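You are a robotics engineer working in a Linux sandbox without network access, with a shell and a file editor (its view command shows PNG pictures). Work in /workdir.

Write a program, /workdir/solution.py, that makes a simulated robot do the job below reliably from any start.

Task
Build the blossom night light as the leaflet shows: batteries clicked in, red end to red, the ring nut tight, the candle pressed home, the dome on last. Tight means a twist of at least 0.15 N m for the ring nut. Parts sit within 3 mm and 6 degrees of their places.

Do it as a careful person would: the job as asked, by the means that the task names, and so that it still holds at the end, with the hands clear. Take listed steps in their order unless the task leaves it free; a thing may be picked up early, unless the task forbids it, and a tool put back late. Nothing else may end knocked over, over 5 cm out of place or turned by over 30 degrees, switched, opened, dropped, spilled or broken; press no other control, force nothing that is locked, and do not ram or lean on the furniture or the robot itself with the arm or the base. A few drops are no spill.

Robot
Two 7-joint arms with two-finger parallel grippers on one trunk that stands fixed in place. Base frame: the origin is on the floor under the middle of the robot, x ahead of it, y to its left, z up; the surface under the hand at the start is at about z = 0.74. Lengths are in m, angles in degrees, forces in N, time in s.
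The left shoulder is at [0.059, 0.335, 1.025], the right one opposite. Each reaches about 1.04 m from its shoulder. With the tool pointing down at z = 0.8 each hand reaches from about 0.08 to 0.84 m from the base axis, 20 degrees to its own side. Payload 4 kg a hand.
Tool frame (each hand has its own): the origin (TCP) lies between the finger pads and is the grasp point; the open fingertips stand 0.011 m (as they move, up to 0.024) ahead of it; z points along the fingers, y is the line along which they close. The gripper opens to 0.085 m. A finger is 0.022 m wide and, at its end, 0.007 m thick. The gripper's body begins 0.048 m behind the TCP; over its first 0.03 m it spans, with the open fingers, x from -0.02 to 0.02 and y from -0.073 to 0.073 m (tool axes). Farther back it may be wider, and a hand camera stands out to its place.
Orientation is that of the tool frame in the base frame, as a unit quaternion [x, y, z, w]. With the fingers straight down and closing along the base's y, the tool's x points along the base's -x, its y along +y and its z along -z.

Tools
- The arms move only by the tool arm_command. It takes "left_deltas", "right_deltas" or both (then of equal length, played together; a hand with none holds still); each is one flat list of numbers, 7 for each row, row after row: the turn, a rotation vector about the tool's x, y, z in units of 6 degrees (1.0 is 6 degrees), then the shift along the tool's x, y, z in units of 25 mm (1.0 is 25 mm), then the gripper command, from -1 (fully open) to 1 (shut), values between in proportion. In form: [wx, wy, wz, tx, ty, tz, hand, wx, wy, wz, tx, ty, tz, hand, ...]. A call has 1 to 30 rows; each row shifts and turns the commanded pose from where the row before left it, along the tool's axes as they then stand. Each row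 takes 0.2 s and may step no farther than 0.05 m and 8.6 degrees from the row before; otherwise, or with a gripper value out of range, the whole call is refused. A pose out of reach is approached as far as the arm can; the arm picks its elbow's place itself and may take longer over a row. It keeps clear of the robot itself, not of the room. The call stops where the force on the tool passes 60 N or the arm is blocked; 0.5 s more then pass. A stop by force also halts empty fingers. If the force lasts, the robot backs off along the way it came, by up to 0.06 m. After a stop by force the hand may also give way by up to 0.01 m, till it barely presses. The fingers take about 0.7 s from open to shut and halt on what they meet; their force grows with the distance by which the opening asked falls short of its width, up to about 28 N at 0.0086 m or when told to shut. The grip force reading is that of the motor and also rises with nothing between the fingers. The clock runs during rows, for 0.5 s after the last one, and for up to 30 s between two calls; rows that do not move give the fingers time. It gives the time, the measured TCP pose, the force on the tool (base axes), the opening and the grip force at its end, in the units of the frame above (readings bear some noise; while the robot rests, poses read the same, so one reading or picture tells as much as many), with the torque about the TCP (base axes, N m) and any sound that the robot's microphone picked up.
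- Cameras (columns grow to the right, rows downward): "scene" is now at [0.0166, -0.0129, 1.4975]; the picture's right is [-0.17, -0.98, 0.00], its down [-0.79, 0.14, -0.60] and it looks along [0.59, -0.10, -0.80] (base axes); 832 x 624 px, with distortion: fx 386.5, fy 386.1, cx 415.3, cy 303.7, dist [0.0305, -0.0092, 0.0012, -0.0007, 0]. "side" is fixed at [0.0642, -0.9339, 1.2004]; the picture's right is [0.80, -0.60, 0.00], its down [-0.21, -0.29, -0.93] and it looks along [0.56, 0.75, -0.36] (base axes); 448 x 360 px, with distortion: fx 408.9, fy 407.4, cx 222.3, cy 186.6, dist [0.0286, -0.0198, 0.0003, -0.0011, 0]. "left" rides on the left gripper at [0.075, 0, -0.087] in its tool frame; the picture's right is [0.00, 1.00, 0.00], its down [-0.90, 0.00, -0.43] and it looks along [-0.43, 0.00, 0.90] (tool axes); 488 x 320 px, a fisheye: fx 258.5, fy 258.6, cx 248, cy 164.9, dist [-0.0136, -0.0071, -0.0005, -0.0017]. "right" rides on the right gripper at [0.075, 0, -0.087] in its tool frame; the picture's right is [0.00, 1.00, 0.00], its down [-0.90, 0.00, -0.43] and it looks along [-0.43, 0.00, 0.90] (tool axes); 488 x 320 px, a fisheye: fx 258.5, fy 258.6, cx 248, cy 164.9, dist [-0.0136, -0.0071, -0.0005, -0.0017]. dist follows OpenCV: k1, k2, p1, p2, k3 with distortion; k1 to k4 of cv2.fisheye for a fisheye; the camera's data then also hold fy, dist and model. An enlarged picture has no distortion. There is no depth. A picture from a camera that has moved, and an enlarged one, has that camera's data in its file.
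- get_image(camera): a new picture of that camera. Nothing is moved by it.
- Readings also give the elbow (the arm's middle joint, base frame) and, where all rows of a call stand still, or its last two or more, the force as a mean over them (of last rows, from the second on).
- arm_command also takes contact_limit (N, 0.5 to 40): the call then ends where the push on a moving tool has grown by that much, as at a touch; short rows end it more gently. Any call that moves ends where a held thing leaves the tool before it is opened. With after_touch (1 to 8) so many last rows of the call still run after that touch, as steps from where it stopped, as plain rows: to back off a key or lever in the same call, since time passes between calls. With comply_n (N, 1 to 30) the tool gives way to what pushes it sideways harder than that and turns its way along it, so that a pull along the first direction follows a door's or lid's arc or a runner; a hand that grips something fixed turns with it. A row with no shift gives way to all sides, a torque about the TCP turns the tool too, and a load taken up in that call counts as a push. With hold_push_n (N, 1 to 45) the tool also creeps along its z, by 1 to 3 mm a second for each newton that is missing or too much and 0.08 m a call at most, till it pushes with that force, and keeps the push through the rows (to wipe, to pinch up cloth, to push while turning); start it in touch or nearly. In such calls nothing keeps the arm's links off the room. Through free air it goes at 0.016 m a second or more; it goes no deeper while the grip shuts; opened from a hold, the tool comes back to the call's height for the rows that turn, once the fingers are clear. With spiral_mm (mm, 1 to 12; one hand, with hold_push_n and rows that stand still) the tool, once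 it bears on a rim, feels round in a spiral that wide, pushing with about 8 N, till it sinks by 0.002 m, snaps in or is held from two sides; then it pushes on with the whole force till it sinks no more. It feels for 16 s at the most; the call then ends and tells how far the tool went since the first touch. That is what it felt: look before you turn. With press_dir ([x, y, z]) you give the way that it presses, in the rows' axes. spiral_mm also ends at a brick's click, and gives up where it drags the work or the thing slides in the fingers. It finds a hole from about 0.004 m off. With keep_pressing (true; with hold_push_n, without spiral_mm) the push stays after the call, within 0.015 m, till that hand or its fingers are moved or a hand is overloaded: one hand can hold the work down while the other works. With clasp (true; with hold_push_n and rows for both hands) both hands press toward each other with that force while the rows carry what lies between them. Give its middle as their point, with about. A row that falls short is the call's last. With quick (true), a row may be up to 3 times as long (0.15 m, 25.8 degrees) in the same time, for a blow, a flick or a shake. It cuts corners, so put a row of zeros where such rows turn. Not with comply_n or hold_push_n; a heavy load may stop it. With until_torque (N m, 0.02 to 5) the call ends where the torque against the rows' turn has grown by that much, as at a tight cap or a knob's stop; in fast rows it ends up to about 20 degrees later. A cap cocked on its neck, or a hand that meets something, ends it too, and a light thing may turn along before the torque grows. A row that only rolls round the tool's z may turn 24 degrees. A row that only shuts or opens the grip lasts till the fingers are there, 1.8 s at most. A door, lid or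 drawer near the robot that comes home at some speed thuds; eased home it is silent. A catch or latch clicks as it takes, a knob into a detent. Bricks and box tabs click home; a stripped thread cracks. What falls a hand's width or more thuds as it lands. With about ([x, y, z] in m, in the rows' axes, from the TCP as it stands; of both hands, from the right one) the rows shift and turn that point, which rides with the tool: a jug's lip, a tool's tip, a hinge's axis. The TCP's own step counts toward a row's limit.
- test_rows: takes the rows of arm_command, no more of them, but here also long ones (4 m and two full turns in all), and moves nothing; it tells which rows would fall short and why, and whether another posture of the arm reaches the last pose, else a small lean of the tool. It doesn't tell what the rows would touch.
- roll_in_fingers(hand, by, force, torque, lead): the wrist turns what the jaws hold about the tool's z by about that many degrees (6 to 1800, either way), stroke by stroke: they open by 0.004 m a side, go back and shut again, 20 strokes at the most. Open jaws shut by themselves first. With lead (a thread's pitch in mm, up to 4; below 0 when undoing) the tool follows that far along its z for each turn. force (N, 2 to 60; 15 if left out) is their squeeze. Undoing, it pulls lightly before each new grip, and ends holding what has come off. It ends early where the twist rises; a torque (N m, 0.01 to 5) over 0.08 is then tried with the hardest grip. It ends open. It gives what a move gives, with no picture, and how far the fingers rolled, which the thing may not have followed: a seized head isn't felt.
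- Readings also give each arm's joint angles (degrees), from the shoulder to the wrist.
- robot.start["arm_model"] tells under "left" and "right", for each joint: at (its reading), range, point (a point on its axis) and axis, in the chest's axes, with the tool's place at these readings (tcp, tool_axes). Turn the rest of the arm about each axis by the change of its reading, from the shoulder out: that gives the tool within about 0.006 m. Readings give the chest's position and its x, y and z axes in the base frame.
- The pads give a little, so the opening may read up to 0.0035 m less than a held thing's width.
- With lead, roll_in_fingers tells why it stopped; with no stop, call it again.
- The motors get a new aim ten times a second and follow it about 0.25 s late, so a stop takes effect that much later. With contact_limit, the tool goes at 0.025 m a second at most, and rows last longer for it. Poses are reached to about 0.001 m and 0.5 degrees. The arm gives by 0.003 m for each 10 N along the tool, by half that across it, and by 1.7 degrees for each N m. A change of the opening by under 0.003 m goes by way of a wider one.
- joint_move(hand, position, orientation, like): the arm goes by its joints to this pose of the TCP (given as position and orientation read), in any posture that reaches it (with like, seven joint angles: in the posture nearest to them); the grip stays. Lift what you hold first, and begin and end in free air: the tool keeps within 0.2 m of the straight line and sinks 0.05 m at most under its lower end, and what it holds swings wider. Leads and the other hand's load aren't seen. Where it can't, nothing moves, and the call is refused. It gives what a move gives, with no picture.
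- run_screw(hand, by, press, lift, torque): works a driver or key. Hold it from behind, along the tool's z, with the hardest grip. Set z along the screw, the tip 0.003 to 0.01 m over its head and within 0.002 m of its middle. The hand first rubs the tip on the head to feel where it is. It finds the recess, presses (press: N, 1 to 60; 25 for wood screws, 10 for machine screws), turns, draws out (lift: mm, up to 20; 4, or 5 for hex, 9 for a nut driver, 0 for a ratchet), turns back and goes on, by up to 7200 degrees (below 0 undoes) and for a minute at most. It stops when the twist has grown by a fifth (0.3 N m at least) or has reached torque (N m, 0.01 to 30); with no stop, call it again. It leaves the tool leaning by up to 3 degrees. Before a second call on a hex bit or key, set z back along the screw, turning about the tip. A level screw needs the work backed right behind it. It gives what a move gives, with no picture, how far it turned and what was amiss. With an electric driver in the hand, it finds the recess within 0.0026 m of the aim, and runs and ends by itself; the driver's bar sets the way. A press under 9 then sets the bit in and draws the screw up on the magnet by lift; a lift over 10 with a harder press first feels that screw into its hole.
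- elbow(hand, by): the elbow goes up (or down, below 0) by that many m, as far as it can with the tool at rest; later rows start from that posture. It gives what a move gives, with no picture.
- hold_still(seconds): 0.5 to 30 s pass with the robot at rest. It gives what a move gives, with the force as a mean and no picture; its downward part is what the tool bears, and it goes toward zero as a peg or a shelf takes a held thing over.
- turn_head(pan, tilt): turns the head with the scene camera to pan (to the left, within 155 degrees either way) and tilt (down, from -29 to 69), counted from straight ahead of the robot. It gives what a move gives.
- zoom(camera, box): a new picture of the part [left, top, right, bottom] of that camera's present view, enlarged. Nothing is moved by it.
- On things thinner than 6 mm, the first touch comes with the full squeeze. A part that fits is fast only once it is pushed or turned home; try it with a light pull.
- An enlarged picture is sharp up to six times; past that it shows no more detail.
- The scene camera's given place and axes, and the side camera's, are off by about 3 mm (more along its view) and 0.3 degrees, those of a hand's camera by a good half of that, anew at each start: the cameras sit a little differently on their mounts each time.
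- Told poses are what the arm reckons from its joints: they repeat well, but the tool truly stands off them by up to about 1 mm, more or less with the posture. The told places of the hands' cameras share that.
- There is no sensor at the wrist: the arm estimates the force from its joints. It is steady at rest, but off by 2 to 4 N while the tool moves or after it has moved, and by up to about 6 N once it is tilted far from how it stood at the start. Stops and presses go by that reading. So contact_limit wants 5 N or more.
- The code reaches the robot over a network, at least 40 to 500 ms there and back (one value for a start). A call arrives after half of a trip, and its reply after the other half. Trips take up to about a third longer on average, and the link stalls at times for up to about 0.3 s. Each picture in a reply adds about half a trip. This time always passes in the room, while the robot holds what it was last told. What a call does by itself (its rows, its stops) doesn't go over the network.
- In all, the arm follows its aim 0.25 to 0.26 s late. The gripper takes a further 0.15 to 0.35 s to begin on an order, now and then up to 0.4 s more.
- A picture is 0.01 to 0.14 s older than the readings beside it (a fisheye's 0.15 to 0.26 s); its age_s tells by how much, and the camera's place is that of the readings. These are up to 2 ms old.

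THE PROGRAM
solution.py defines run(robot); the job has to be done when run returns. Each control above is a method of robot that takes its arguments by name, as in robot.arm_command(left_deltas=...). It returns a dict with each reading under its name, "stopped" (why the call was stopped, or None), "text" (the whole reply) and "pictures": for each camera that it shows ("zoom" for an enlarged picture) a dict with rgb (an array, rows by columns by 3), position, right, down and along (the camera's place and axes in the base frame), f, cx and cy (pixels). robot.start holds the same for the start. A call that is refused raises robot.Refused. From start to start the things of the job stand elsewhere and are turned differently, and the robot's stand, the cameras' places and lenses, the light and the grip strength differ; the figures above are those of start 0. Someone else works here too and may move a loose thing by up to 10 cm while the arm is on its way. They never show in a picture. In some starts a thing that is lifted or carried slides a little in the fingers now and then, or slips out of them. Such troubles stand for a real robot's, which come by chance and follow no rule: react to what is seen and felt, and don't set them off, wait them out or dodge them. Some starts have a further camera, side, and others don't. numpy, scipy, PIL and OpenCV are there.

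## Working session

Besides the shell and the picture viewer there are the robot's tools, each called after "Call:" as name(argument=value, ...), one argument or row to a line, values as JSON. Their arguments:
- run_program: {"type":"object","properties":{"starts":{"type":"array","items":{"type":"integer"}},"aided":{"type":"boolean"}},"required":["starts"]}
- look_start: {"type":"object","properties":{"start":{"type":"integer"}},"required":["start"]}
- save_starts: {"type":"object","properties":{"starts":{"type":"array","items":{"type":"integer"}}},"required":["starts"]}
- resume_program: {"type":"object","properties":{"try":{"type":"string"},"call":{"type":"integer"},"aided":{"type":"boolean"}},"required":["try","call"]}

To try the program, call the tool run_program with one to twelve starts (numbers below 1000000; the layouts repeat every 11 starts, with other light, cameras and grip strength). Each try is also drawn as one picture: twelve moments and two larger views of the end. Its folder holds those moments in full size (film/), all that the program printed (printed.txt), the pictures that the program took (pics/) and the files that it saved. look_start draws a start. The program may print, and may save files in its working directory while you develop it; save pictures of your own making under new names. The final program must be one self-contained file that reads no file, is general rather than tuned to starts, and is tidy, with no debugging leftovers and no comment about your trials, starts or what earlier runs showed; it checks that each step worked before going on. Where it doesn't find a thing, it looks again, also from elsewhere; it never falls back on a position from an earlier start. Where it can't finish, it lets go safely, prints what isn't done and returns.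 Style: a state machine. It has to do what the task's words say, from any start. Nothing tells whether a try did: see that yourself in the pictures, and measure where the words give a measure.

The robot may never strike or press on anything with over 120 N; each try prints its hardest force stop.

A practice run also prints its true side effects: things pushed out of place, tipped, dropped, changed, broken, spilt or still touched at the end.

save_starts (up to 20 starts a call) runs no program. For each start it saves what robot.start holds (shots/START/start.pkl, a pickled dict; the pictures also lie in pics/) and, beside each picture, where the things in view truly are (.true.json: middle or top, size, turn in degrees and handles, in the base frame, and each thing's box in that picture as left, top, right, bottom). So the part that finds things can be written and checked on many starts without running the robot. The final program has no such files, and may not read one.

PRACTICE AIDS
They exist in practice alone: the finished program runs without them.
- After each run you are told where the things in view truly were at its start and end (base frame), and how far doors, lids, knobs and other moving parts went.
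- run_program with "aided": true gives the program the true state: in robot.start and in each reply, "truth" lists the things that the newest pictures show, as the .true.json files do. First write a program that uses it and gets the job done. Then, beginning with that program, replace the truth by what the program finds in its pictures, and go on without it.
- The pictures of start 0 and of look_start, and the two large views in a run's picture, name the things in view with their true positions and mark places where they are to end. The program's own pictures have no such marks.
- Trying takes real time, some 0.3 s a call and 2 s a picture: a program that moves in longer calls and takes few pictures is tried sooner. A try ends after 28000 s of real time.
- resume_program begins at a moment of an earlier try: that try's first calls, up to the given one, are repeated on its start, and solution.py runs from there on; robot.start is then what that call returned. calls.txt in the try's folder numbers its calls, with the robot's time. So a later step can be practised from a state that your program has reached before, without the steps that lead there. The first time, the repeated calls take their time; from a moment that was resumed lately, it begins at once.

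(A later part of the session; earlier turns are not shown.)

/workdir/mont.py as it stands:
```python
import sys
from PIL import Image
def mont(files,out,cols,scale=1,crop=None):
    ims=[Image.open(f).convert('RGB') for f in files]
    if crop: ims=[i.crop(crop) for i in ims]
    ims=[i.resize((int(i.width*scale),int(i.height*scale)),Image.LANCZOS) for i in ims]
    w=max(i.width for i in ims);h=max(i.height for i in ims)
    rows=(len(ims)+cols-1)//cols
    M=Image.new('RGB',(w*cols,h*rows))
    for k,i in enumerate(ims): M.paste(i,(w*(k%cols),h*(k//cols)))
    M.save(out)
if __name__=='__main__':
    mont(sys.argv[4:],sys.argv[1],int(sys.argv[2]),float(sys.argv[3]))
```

View /workdir/v/a.png

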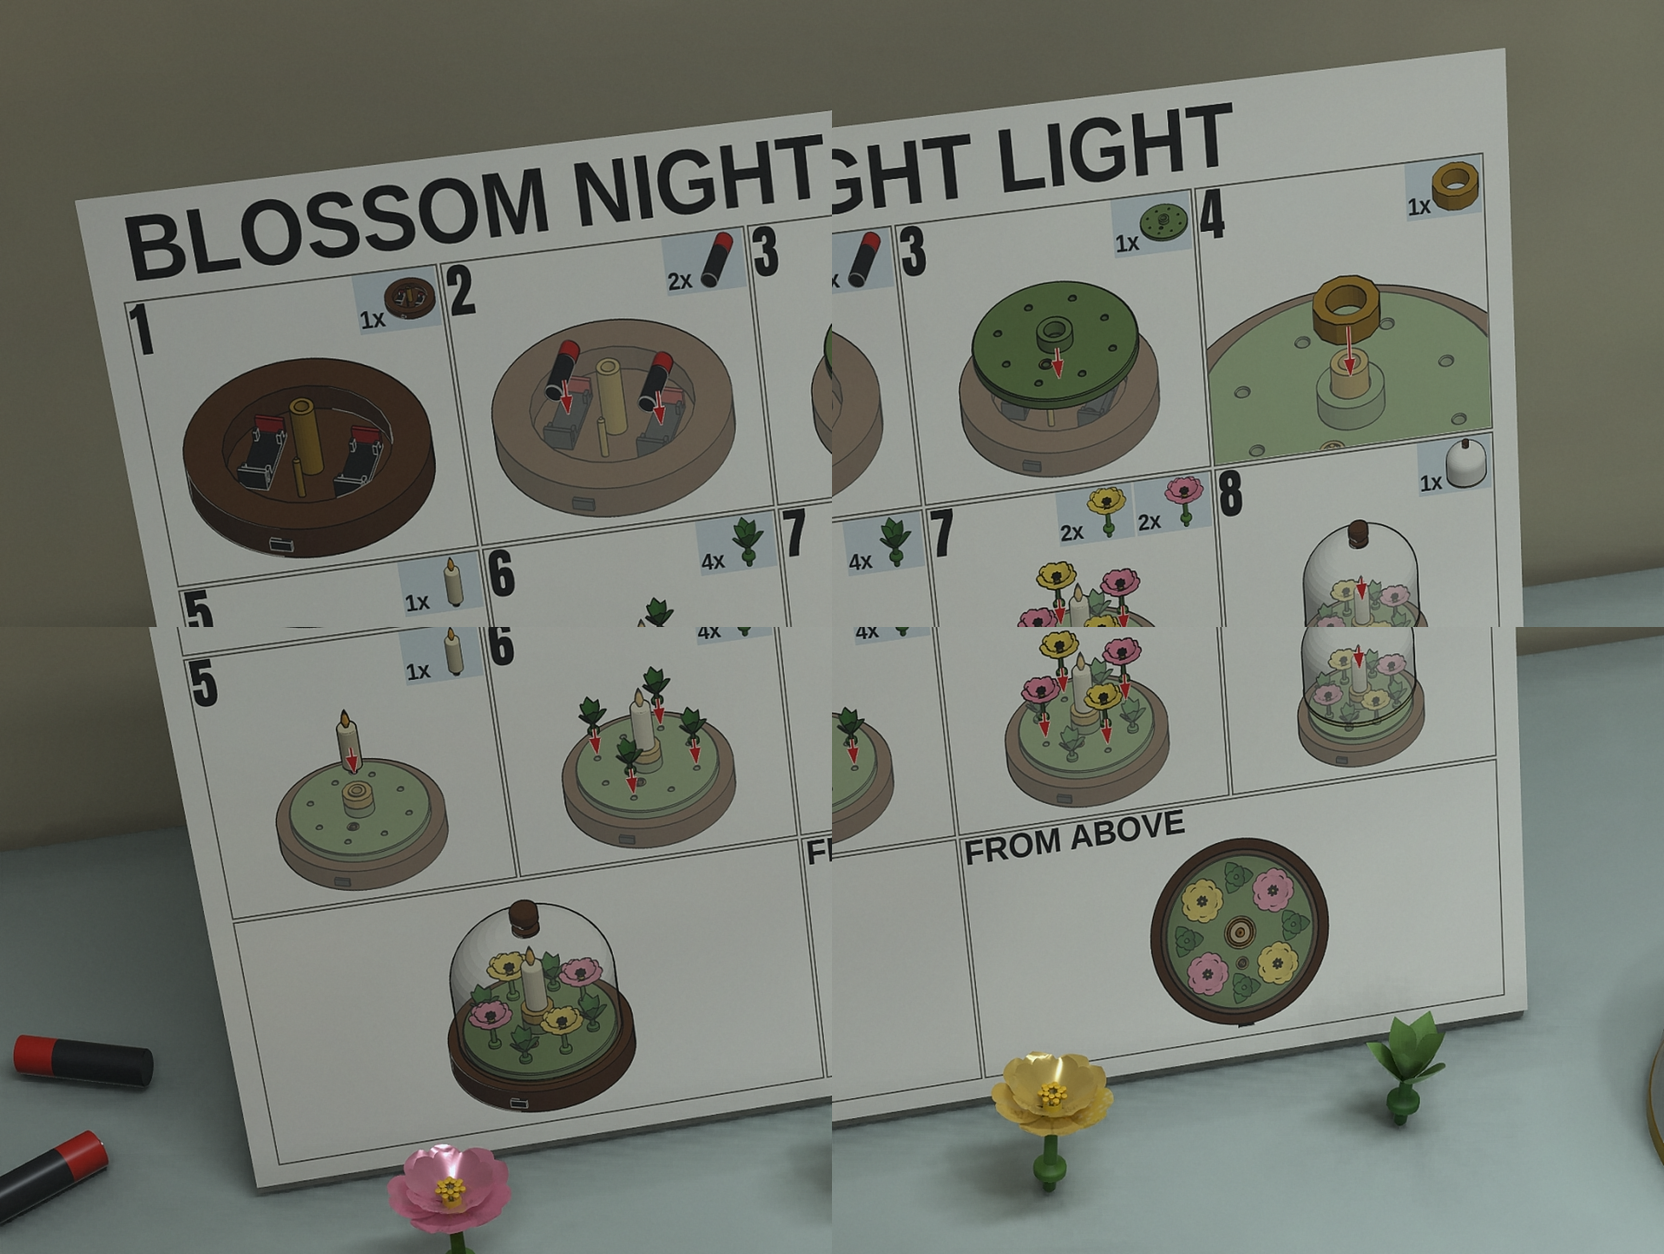

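View /workdir/v/b.png

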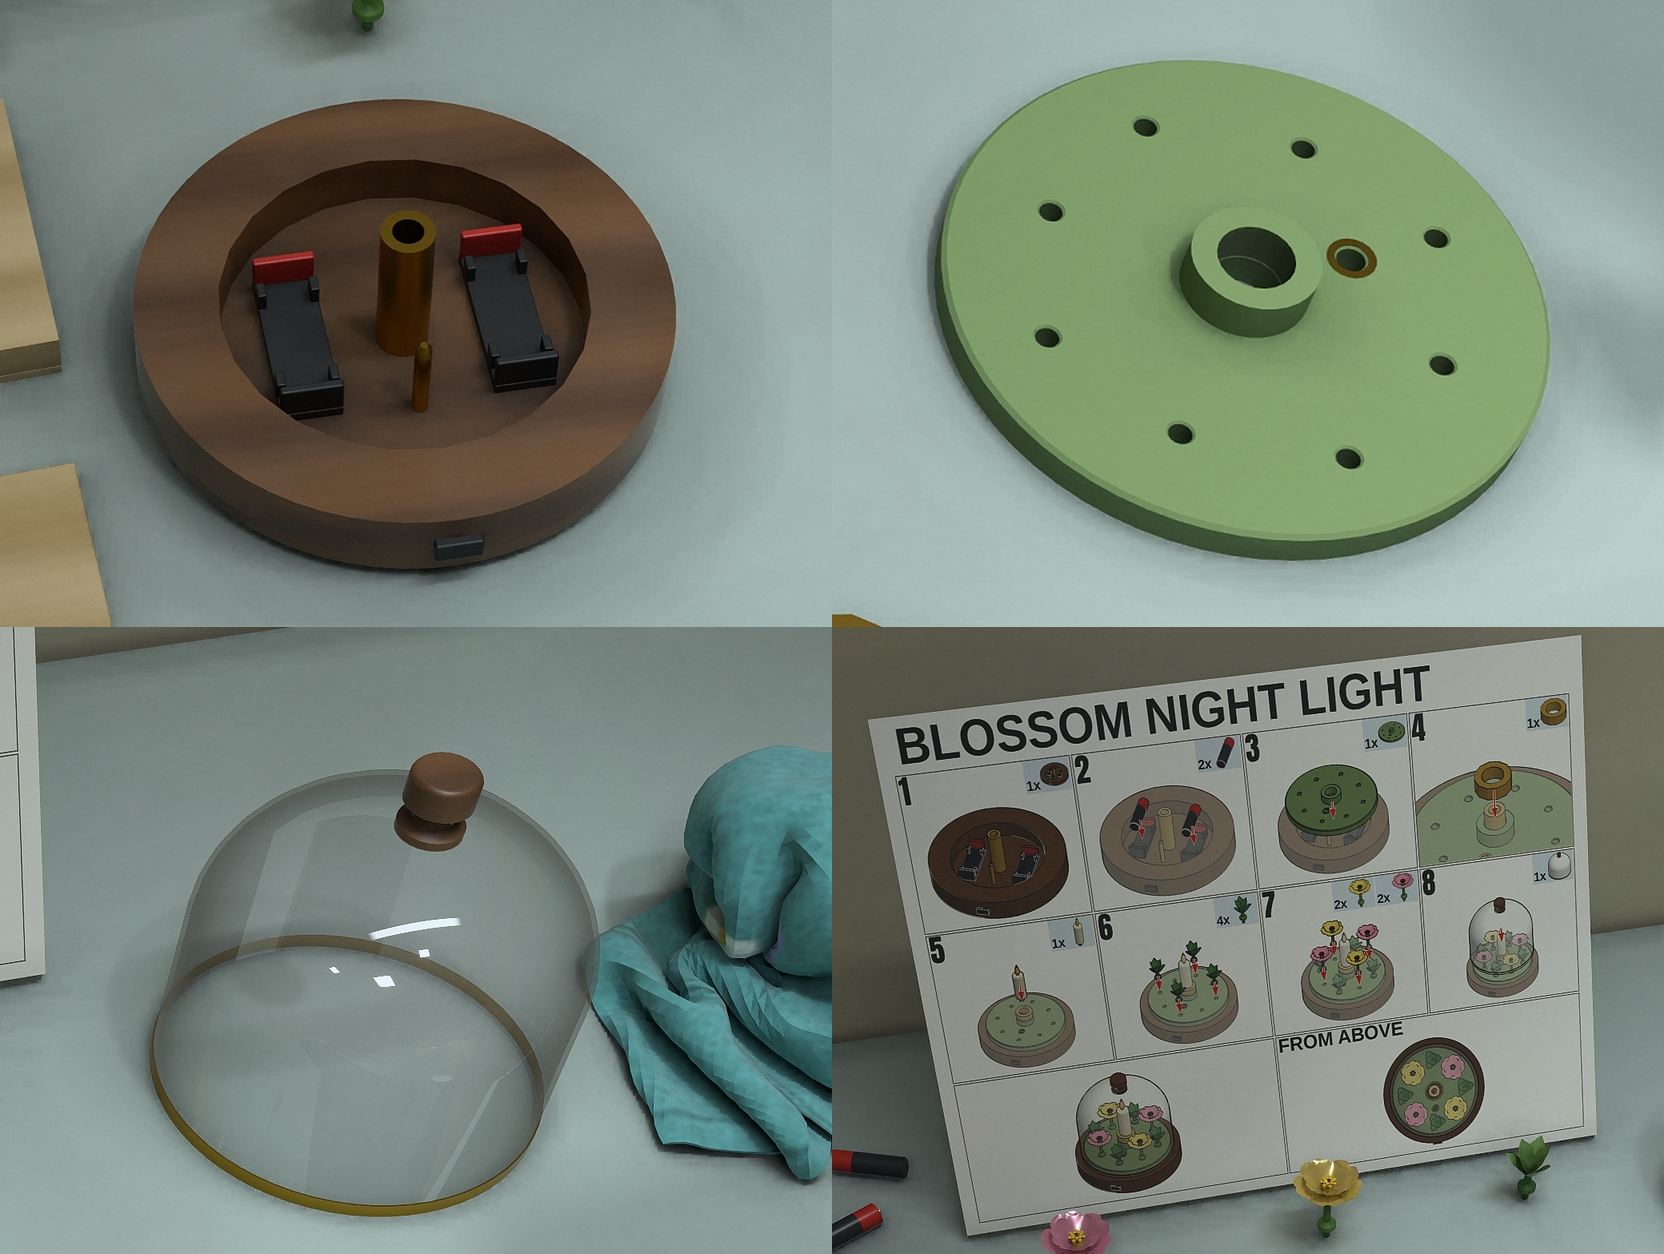

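```bash
cd /workdir
cat > lib.py <<'E'
import numpy as np, cv2, json, pickle
from scipy.spatial.transform import Rotation as Rot
np.set_printoptions(precision=4,suppress=True)
R0=np.diag([-1.,1,-1])
UP=np.array([0,0,1.])
CAMP=np.array([0.075,0,-0.087])
def A(*a): return np.array(a,float)
def unit(v): v=np.asarray(v,float); return v/np.linalg.norm(v)
def rot(axis,deg): return Rot.from_rotvec(unit(axis)*np.radians(deg)).as_matrix()
def down(yaw,pitch=0):
    "yaw 0: camera to the robot. pitch>0: fingers lean away from the camera side (camera goes under)"
    return rot(UP,yaw)@R0@rot([0,1,0],-pitch)
def proj(c,P):
    d=np.asarray(P,float)-c['position']; x,y,z=d@c['right'],d@c['down'],d@c['along']
    x,y=x/z,y/z
    m=c.get('model')
    if m=='fisheye':
        k=c['dist']; r=np.hypot(x,y)+1e-12; t=np.arctan(r); s=t*(1+k[0]*t**2+k[1]*t**4+k[2]*t**6+k[3]*t**8)/r; x,y=x*s,y*s
    elif m=='radial':
        k=c['dist']; r2=x*x+y*y; s=1+k[0]*r2+k[1]*r2*r2
        x,y=x*s+2*k[2]*x*y+k[3]*(r2+2*x*x),y*s+k[2]*(r2+2*y*y)+2*k[3]*x*y
    return np.stack([c['f']*x+c['cx'],c.get('fy',c['f'])*y+c['cy']],-1)
class Arm:
    def __init__(s,bot,h): s.b=bot;s.h=h;s.g=-1
    @property
    def p(s): return np.array(s.b.r[s.h+'_position'])
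    @property
    def R(s): return Rot.from_quat(s.b.r[s.h+'_orientation']).as_matrix()
    @property
    def F(s): return np.array(s.b.r[s.h+'_ft_force'])
    @property
    def op(s): return s.b.r[s.h+'_opening']
    def info(s,tag=''):
        r=s.b.r;h=s.h
        extra=[l for l in r['text'].split('\n') if not l.startswith(('left_','right_','chest','head','time','left joints','right joints'))]
        print(tag,'t',r['time'],s.p,'F',s.F,'T',r[h+'_torque'],'op',s.op,'gf',r[h+'_grip_force'],'stop',r['stopped'],extra)
    def rows(s,p1,R1,step=0.04,n=None,p0=None,Ra=None):
        p0=s.p if p0 is None else p0; Ra=s.R if Ra is None else Ra
        rv=Rot.from_matrix(Ra.T@R1).as_rotvec()
        n=n or max(1,int(np.ceil(max(np.linalg.norm(p1-p0)/step,np.degrees(np.linalg.norm(rv))/8))))
        out=[];R=Ra
        for i in range(n):
            out.append(list(np.degrees(rv)/n/6)+list(R.T@(p1-p0)/n/0.025)+[s.g])
            R=R@Rot.from_rotvec(rv/n).as_matrix()
        return out
    def send(s,rows,**kw):
        for i in range(0,len(rows),30):
            s.b.r=s.b.robot.arm_command(**{s.h+'_deltas':[float(v) for r in rows[i:i+30] for v in r]},**kw)
            if s.b.r['stopped']: break
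        return s.b.r
    def move(s,p=None,R=None,step=0.04,n=None,**kw):
        p=s.p if p is None else np.asarray(p,float); R=s.R if R is None else R
        return s.send(s.rows(p,R,step,n),**kw)
    def by(s,d,**kw): return s.move(s.p+np.asarray(d,float),**kw)
    def still(s,n=2,**kw): return s.send([[0]*6+[s.g]]*n,**kw)
    def grip(s,w,n=1):
        s.g=float(np.clip(1-2*w/0.085,-1,1)); return s.still(n)
class Bot:
    def __init__(s,robot):
        s.robot=robot;s.r=robot.start;s.L=Arm(s,'left');s.R=Arm(s,'right');s.truth=robot.start.get('truth');s.cam={}
        s.cam.update(robot.start.get('pictures',{}))
    def pic(s,cam):
        r=s.robot.get_image(camera=cam); s.truth=r.get('truth'); s.cam[cam]=r['pictures'][cam]; return s.cam[cam]
    def campose(s,cam):
        c=dict(s.cam[cam]) if cam in s.cam else s.pic(cam)
        if cam in('left','right'):
            a=s.L if cam=='left' else s.R; R=a.R
            c.update(position=a.p+R@CAMP,right=R@A(0,1,0),down=R@A(-.903,0,-.429),along=R@A(-.429,0,.903))
        return c
    def zoom(s,cam,P,rad):
        c=s.campose(cam); P=np.asarray(P,float); u=proj(c,P); k=c['f']*rad/np.linalg.norm(P-c['position'])
        H,W=c['rgb'].shape[:2]
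        box=[int(max(0,u[0]-k*W/H)),int(max(0,u[1]-k)),int(min(W,u[0]+k*W/H)),int(min(H,u[1]+k))]
        r=s.robot.zoom(camera=cam,box=box); s.truth=r.get('truth'); return r['pictures']['zoom']
    def T(s,name,near=None):
        ts=[t for t in s.truth if t['name']==name]
        if near is not None: ts.sort(key=lambda t:np.linalg.norm(np.array(t['centre'])[:2]-np.asarray(near)[:2]))
        return ts[0] if ts else None
def view(P,yaw,pitch,dist):
    R=down(yaw,pitch); al=R@A(-.429,0,.903); return np.asarray(P,float)-al*dist-R@CAMP,R
E
cat > e1.py <<'E'
def run(robot):
    b=Bot(robot);L,R=b.L,b.R
    R.move([0.35,-0.55,1.05]);R.info()
    for i in range(3): L.still(1); L.info('still')
    def shot(a,P,yaw,pitch,dist,rad):
        p,Rm=view(P,yaw,pitch,dist)
        a.move(A(p[0],p[1],0.98),Rm); a.move(p,Rm); a.info(str(p)); print(b.r[a.h+'_joint angles'])
        b.zoom(a.h,P,rad); a.move(A(p[0],p[1],0.98))
    shot(L,[0.421,0.017,0.766],-20,40,0.19,0.032)
    shot(L,[0.502,0.204,0.762],0,40,0.19,0.032)
    shot(L,[0.515,0.135,0.791],20,40,0.2,0.055)
    shot(L,[0.502,0.204,0.762],30,-25,0.19,0.025)
    shot(L,[0.421,0.017,0.766],30,-25,0.19,0.025)
    L.move([0.35,0.5,1.0],down(0))
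    shot(R,[0.403,-0.293,0.745],-10,25,0.17,0.02)
    shot(R,[0.576,-0.187,0.77],-10,-25,0.25,0.075)
    shot(R,[0.576,-0.187,0.77],-80,15,0.25,0.075)
    shot(R,[0.487,-0.429,0.751],-10,-25,0.25,0.08)
    shot(R,[0.487,-0.429,0.751],-10,30,0.25,0.06)
    p,Rm=view([0.35,-0.1,0.74],-10,0,0.2); R.move(p,Rm); b.pic('right'); R.grip(0); R.info(); b.pic('right')
    L.move([0.35,0.15,0.95],down(30)); b.zoom('side',R.p+A(0,0,0.05),0.12); b.zoom('scene',R.p+A(0,0,0.05),0.12)
E
cat lib.py e1.py > solution.py
```

```text
(no output)
```

Call:
run_program(
  starts=[7],
  aided=true,
)

```text
start 7: the program ran to its end; ended at 79 s after 52 calls; force stops 0; side effects: none; picture: runs/004_start7/film.png
truly, at the start (base frame, m): lamp base middle [0.576, -0.187, 0.772], turned -93.0 degrees; deck middle [0.487, -0.429, 0.751], turned 4.0 degrees; leaf pick middle [0.502, 0.204, 0.762], turned 139.0 degrees; blossom pick middle [0.716, -0.055, 0.766], turned -57.0 degrees; leaf pick middle [0.596, 0.261, 0.762], turned 29.0 degrees; blossom pick middle [0.727, -0.212, 0.766], turned -127.0 degrees; leaf pick middle [0.732, -0.346, 0.762], turned 82.0 degrees; blossom pick middle [0.421, 0.017, 0.766], turned -142.0 degrees; leaf pick middle [0.337, 0.148, 0.762], turned -162.0 degrees; blossom pick middle [0.678, 0.194, 0.766], turned 118.0 degrees; dome middle [0.693, -0.513, 0.817], turned -89.0 degrees; battery middle [0.852, 0.066, 0.747], turned -22.0 degrees; battery middle [0.794, 0.085, 0.747], turned -153.0 degrees; ring nut middle [0.403, -0.293, 0.745], turned -176.0 degrees; electric candle middle [0.515, 0.135, 0.791], turned 90.0 degrees; cell rest middle [0.515, 0.045, 0.75], turned -90.0 degrees
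truly, at the end (base frame, m): lamp base middle [0.576, -0.187, 0.772], turned -93.0 degrees; deck middle [0.487, -0.429, 0.751], turned 4.0 degrees; leaf pick middle [0.502, 0.204, 0.762], turned 139.0 degrees; blossom pick middle [0.716, -0.055, 0.766], turned -57.0 degrees; leaf pick middle [0.596, 0.261, 0.762], turned 29.0 degrees; blossom pick middle [0.727, -0.212, 0.766], turned -127.0 degrees; leaf pick middle [0.732, -0.346, 0.762], turned 82.0 degrees; blossom pick middle [0.421, 0.017, 0.766], turned -142.0 degrees; leaf pick middle [0.337, 0.148, 0.762], turned -162.0 degrees; blossom pick middle [0.678, 0.194, 0.766], turned 118.0 degrees; dome middle [0.693, -0.513, 0.817], turned -89.0 degrees; battery middle [0.852, 0.066, 0.747], turned -22.0 degrees; battery middle [0.794, 0.085, 0.747], turned -153.0 degrees; ring nut middle [0.403, -0.293, 0.745], turned -176.0 degrees; electric candle middle [0.515, 0.135, 0.791], turned 90.0 degrees; cell rest middle [0.515, 0.045, 0.75], turned -90.0 degrees
 []
still t 4.5 [0.4325 0.1564 1.0589] F [-1.3 -0.6 -0.2] T [0.11, -0.23, -0.06] op 0.0852 gf 0.0 stop None []
still t 5.3 [0.4325 0.1564 1.0589] F [-1.7 -0.3 -0.1] T [0.07, -0.29, -0.08] op 0.0852 gf 0.1 stop None []
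[0.3652 0.0373 0.8266] t 9.3 [0.3647 0.0376 0.8264] F [-0.9 -3.2  2.3] T [0.44, 0.18, 0.38] op 0.0852 gf 0.0 stop None []
[35.3, 39.6, -36.5, 141.6, 120.0, 55.0, 23.5]
[0.4427 0.204  0.8226] t 19.2 [0.4447 0.2035 0.8521] F [-1.5 -4.1  1.2] T [0.43, -0.14, 0.32] op 0.0852 gf 0.1 stop None ['left hand out of reach, approached as far as the arm can: row 4 (row 4: joint 4 at its end (1 is at the shoulder); short by 0.03 m and 0.0 degrees)']
[-14.2, 66.2, -85.9, 144.7, 109.2, 94.8, 47.8]
[0.4507 0.1116 0.8558] t 23.4 [0.4507 0.1108 0.855 ] F [-1.  -0.2 -0.3] T [0.14, -0.15, -0.01] op 0.0852 gf 0.0 stop None []
[10.2, 60.9, -73.4, 122.6, 94.5, 95.5, 31.7]
[0.5278 0.2189 0.8414] t 28.9 [0.5282 0.2198 0.8413] F [-2.4  0.7 -0.3] T [-0.14, -0.3, 0.08] op 0.0852 gf 0.0 stop None []
[-25.1, 77.5, -84.6, 72.1, 52.1, 94.7, 102.9]
[0.4468 0.0319 0.8454] t 33.7 [0.4464 0.0309 0.8453] F [ 1.1  0.1 -0.8] T [0.05, 0.15, 0.02] op 0.0852 gf 0.0 stop None []
[-7.5, 73.5, -80.8, 80.0, 46.7, 80.3, 83.4]
[ 0.3772 -0.2884  0.8062] t 45.4 [ 0.3786 -0.2883  0.8651] F [-2.1 -1.4  0.2] T [0.01, -0.31, -0.04] op 0.0852 gf 0.1 stop None ['right hand out of reach, approached as far as the arm can: row 4 (row 4: joint 4 at its end (1 is at the shoulder); short by 0.024 m and 0.0 degrees)']
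[-38.0, 42.1, -85.9, 144.9, 87.9, 60.5, 59.7]
[ 0.605  -0.1921  0.9094] t 50.5 [ 0.6046 -0.1923  0.9087] F [-0.5  1.1 -1.3] T [-0.28, 0.12, -0.18] op 0.0852 gf 0.1 stop None []
[-1.8, 68.7, -54.3, 33.3, 34.4, 110.7, 142.4]
[ 0.5644 -0.121   0.8957] t 56.6 [ 0.5645 -0.1215  0.8949] F [-1.   0.7  0. ] T [-0.22, -0.29, -0.07] op 0.0852 gf 0.0 stop None []
[34.2, 43.0, 7.4, 73.4, 10.0, 69.1, 67.1]
[ 0.516  -0.4341  0.8904] t 61.9 [ 0.5162 -0.434   0.8904] F [ 0.   0.5 -0.5] T [-0.07, 0.01, -0.25] op 0.0852 gf 0.1 stop None []
[-24.5, 51.7, -27.1, 65.7, 18.1, 92.5, 168.8]
[ 0.3912 -0.4121  0.855 ] t 69.1 [ 0.392  -0.4123  0.9012] F [-1.5  0.   0.3] T [-0.1, 0.0, -0.02] op 0.0852 gf 0.0 stop None ['right hand out of reach, approached as far as the arm can: row 3 (row 3: joint 4 at its end (1 is at the shoulder); short by 0.015 m and 0.0 degrees)']
[-43.1, 6.3, -27.6, 145.1, 27.4, -0.4, 158.8]
 t 76.2 [ 0.3383 -0.0982  0.8344] F [-1.2  0.2 -1.1] T [-0.07, -0.04, -0.01] op 0.0 gf 21.9 stop None []
```

```bash
cd /workdir; d=$(ls -d runs/* | tail -1); ls $d/pics | grep png
```

```text
000_left.png
000_right.png
000_scene.png
000_side.png
008_zoom.png
014_zoom.png
018_zoom.png
023_zoom.png
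028_zoom.png
035_zoom.png
040_zoom.png
045_zoom.png
050_zoom.png
055_zoom.png
059_right.png
061_right.png
063_zoom.png
064_zoom.png
```

```bash
cd /workdir; d=runs/004_start7/pics; python3 mont.py v/a.png 3 1.2 $d/0{08,14,18,23,28,35,40,45,50,55}_zoom.png $d/059_right.png $d/061_right.png; python3 mont.py v/b.png 2 1 $d/06{3,4}_zoom.png; cat $d/008_zoom.json
```

```text
{"position": [0.2579, 0.0772, 0.844], "right": [0.3463, 0.9381, -0.0004], "down": [0.3905, -0.1437, 0.9093], "along": [0.853, -0.315, -0.4161], "f": 917.3, "cx": 245.7, "cy": 241.7, "age_s": 0.195}
```

View /workdir/v/a.png

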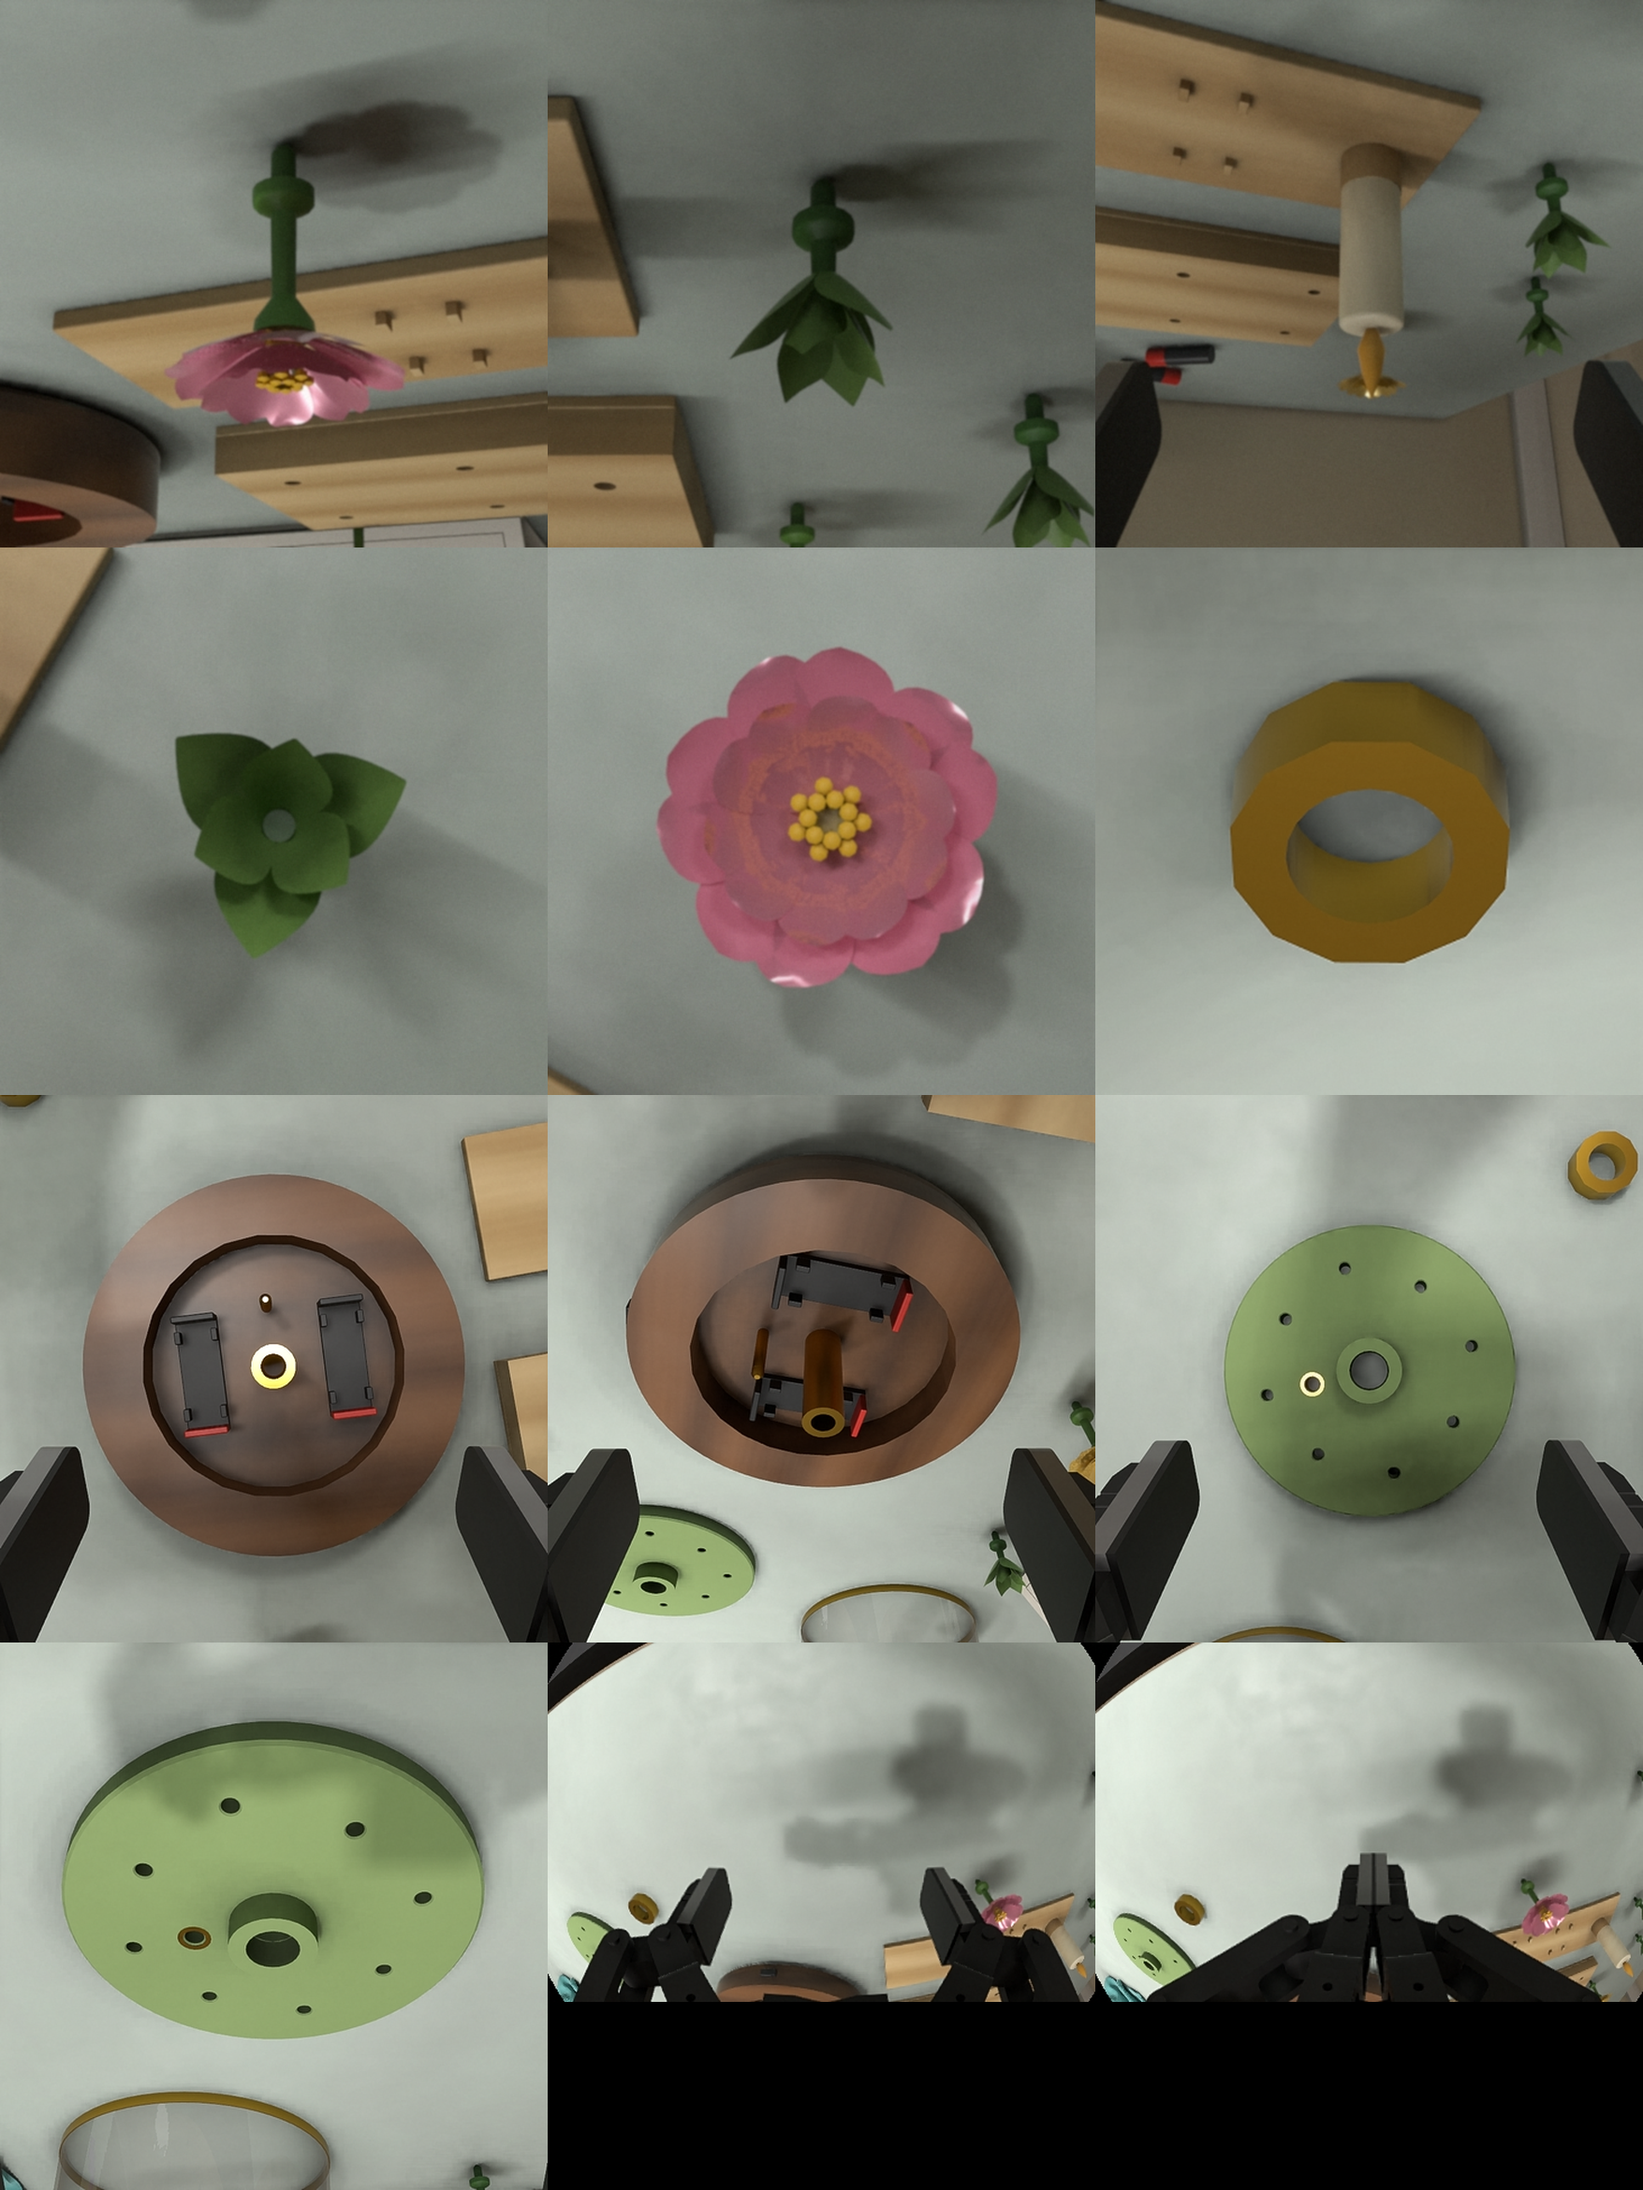

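View /workdir/v/b.png

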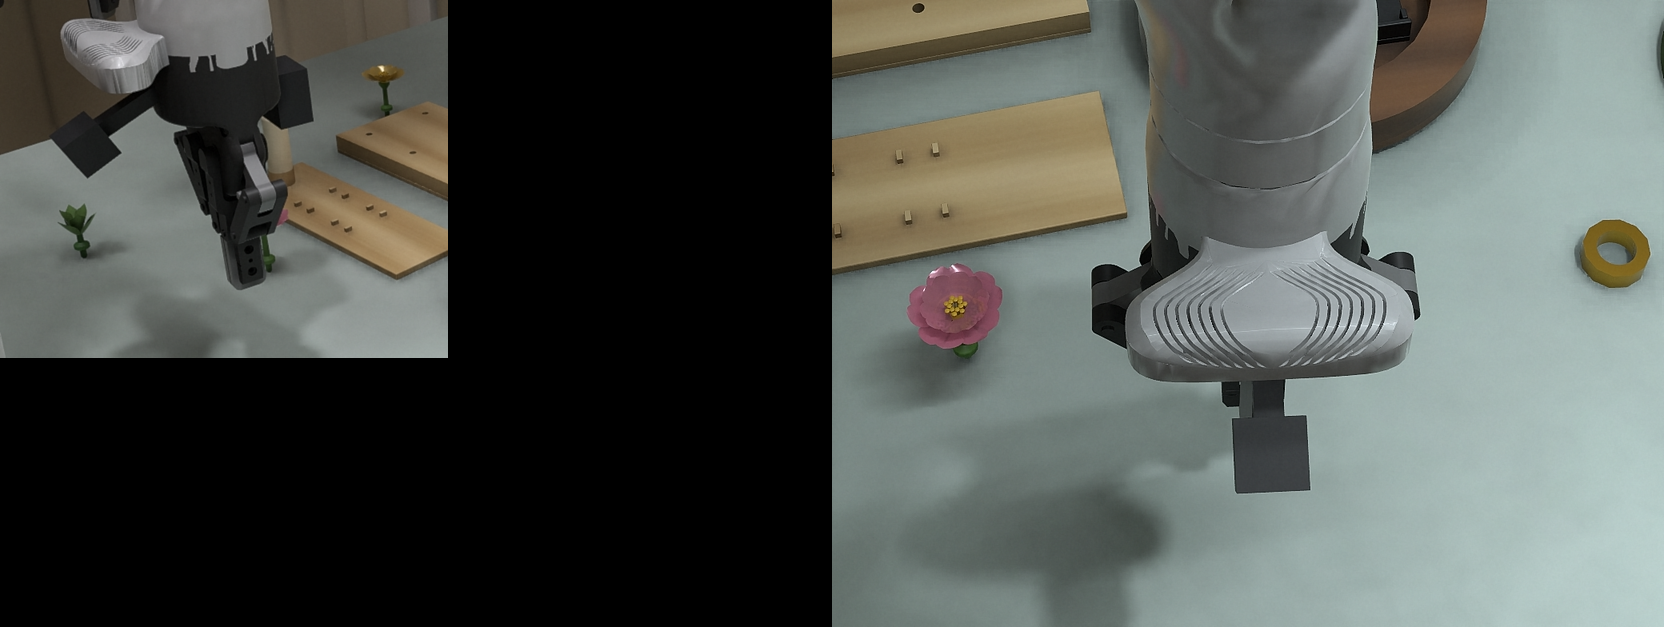

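```bash
cd /workdir; cat > dev.py <<'E'
from lib import *
import glob
from PIL import Image
def load(f):
    f=f.replace('.png','')
    c=json.load(open(f+'.json'))
    for k in ('position','right','down','along','dist'):
        if k in c: c[k]=np.array(c[k],float)
    c['rgb']=np.array(Image.open(f+'.png').convert('RGB')); return c
def rect(c,O,ex,ey,hx,hy,res):
    xs=np.arange(-hx,hx,res); ys=np.arange(hy,-hy,-res)
    X,Y=np.meshgrid(xs,ys); P=np.asarray(O,float)+X[...,None]*np.asarray(ex,float)+Y[...,None]*np.asarray(ey,float)
    u=proj(c,P).astype(np.float32)
    return cv2.remap(c['rgb'],u[...,0],u[...,1],cv2.INTER_CUBIC)
def grid(im,hx,hy,res,step=0.005,y0=0):
    im=im.copy(); o=im.copy()
    for x in np.arange(-int(hx/step),int(hx/step)+1)*step:
        u=int(round((x+hx)/res)); cv2.line(o,(u,0),(u,im.shape[0]),(0,255,255),1); cv2.putText(im,'%d'%round(x*1e3),(u+1,10),0,0.35,(255,255,0),1)
    for y in np.arange(-int(hy/step),int(hy/step)+1)*step:
        v=int(round((hy-y)/res)); cv2.line(o,(0,v),(im.shape[1],v),(0,255,255),1); cv2.putText(im,'%d'%round((y+y0)*1e3),(1,v-1),0,0.35,(255,255,0),1)
    return cv2.addWeighted(im,0.75,o,0.25,0)
def hcat(ims,f):
    H=max(i.shape[0] for i in ims)
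    Image.fromarray(np.hstack([np.pad(i if i.ndim==3 else np.dstack([i]*3),((0,H-i.shape[0]),(0,2),(0,0))) for i in ims])).save(f)
def sideview(c,P,hx,hy,res,step=0.005):
    d=np.asarray(P)-c['position']; ex=unit(np.cross(d,UP))
    return grid(rect(c,P,ex,UP,hx,hy,res),hx,hy,res,step,P[2]-0.74)
E
python3 - <<'E'
from dev import *
d='runs/004_start7/pics/'
hcat([sideview(load(d+'008_zoom'),A(0.421,0.017,0.765),.025,.035,1e-4),sideview(load(d+'014_zoom'),A(0.502,0.204,0.765),.025,.035,1e-4),sideview(load(d+'018_zoom'),A(0.515,0.135,0.79),.025,.055,1.5e-4)],'v/a.png')
yaw=np.radians(-93); ex=A(np.cos(yaw),np.sin(yaw),0); ey=np.cross(UP,ex)
c=load(d+'040_zoom');c2=load(d+'050_zoom')
hcat([grid(rect(c,A(0.576,-0.187,0.752),ex,ey,.07,.07,2e-4),.07,.07,2e-4,.01),grid(rect(c2,A(0.487,-0.429,0.75),A(np.cos(.07),np.sin(.07),0),A(-np.sin(.07),np.cos(.07),0),.08,.08,2e-4),.08,.08,2e-4,.01)],'v/b.png')
E
```

```text
(no output)
```

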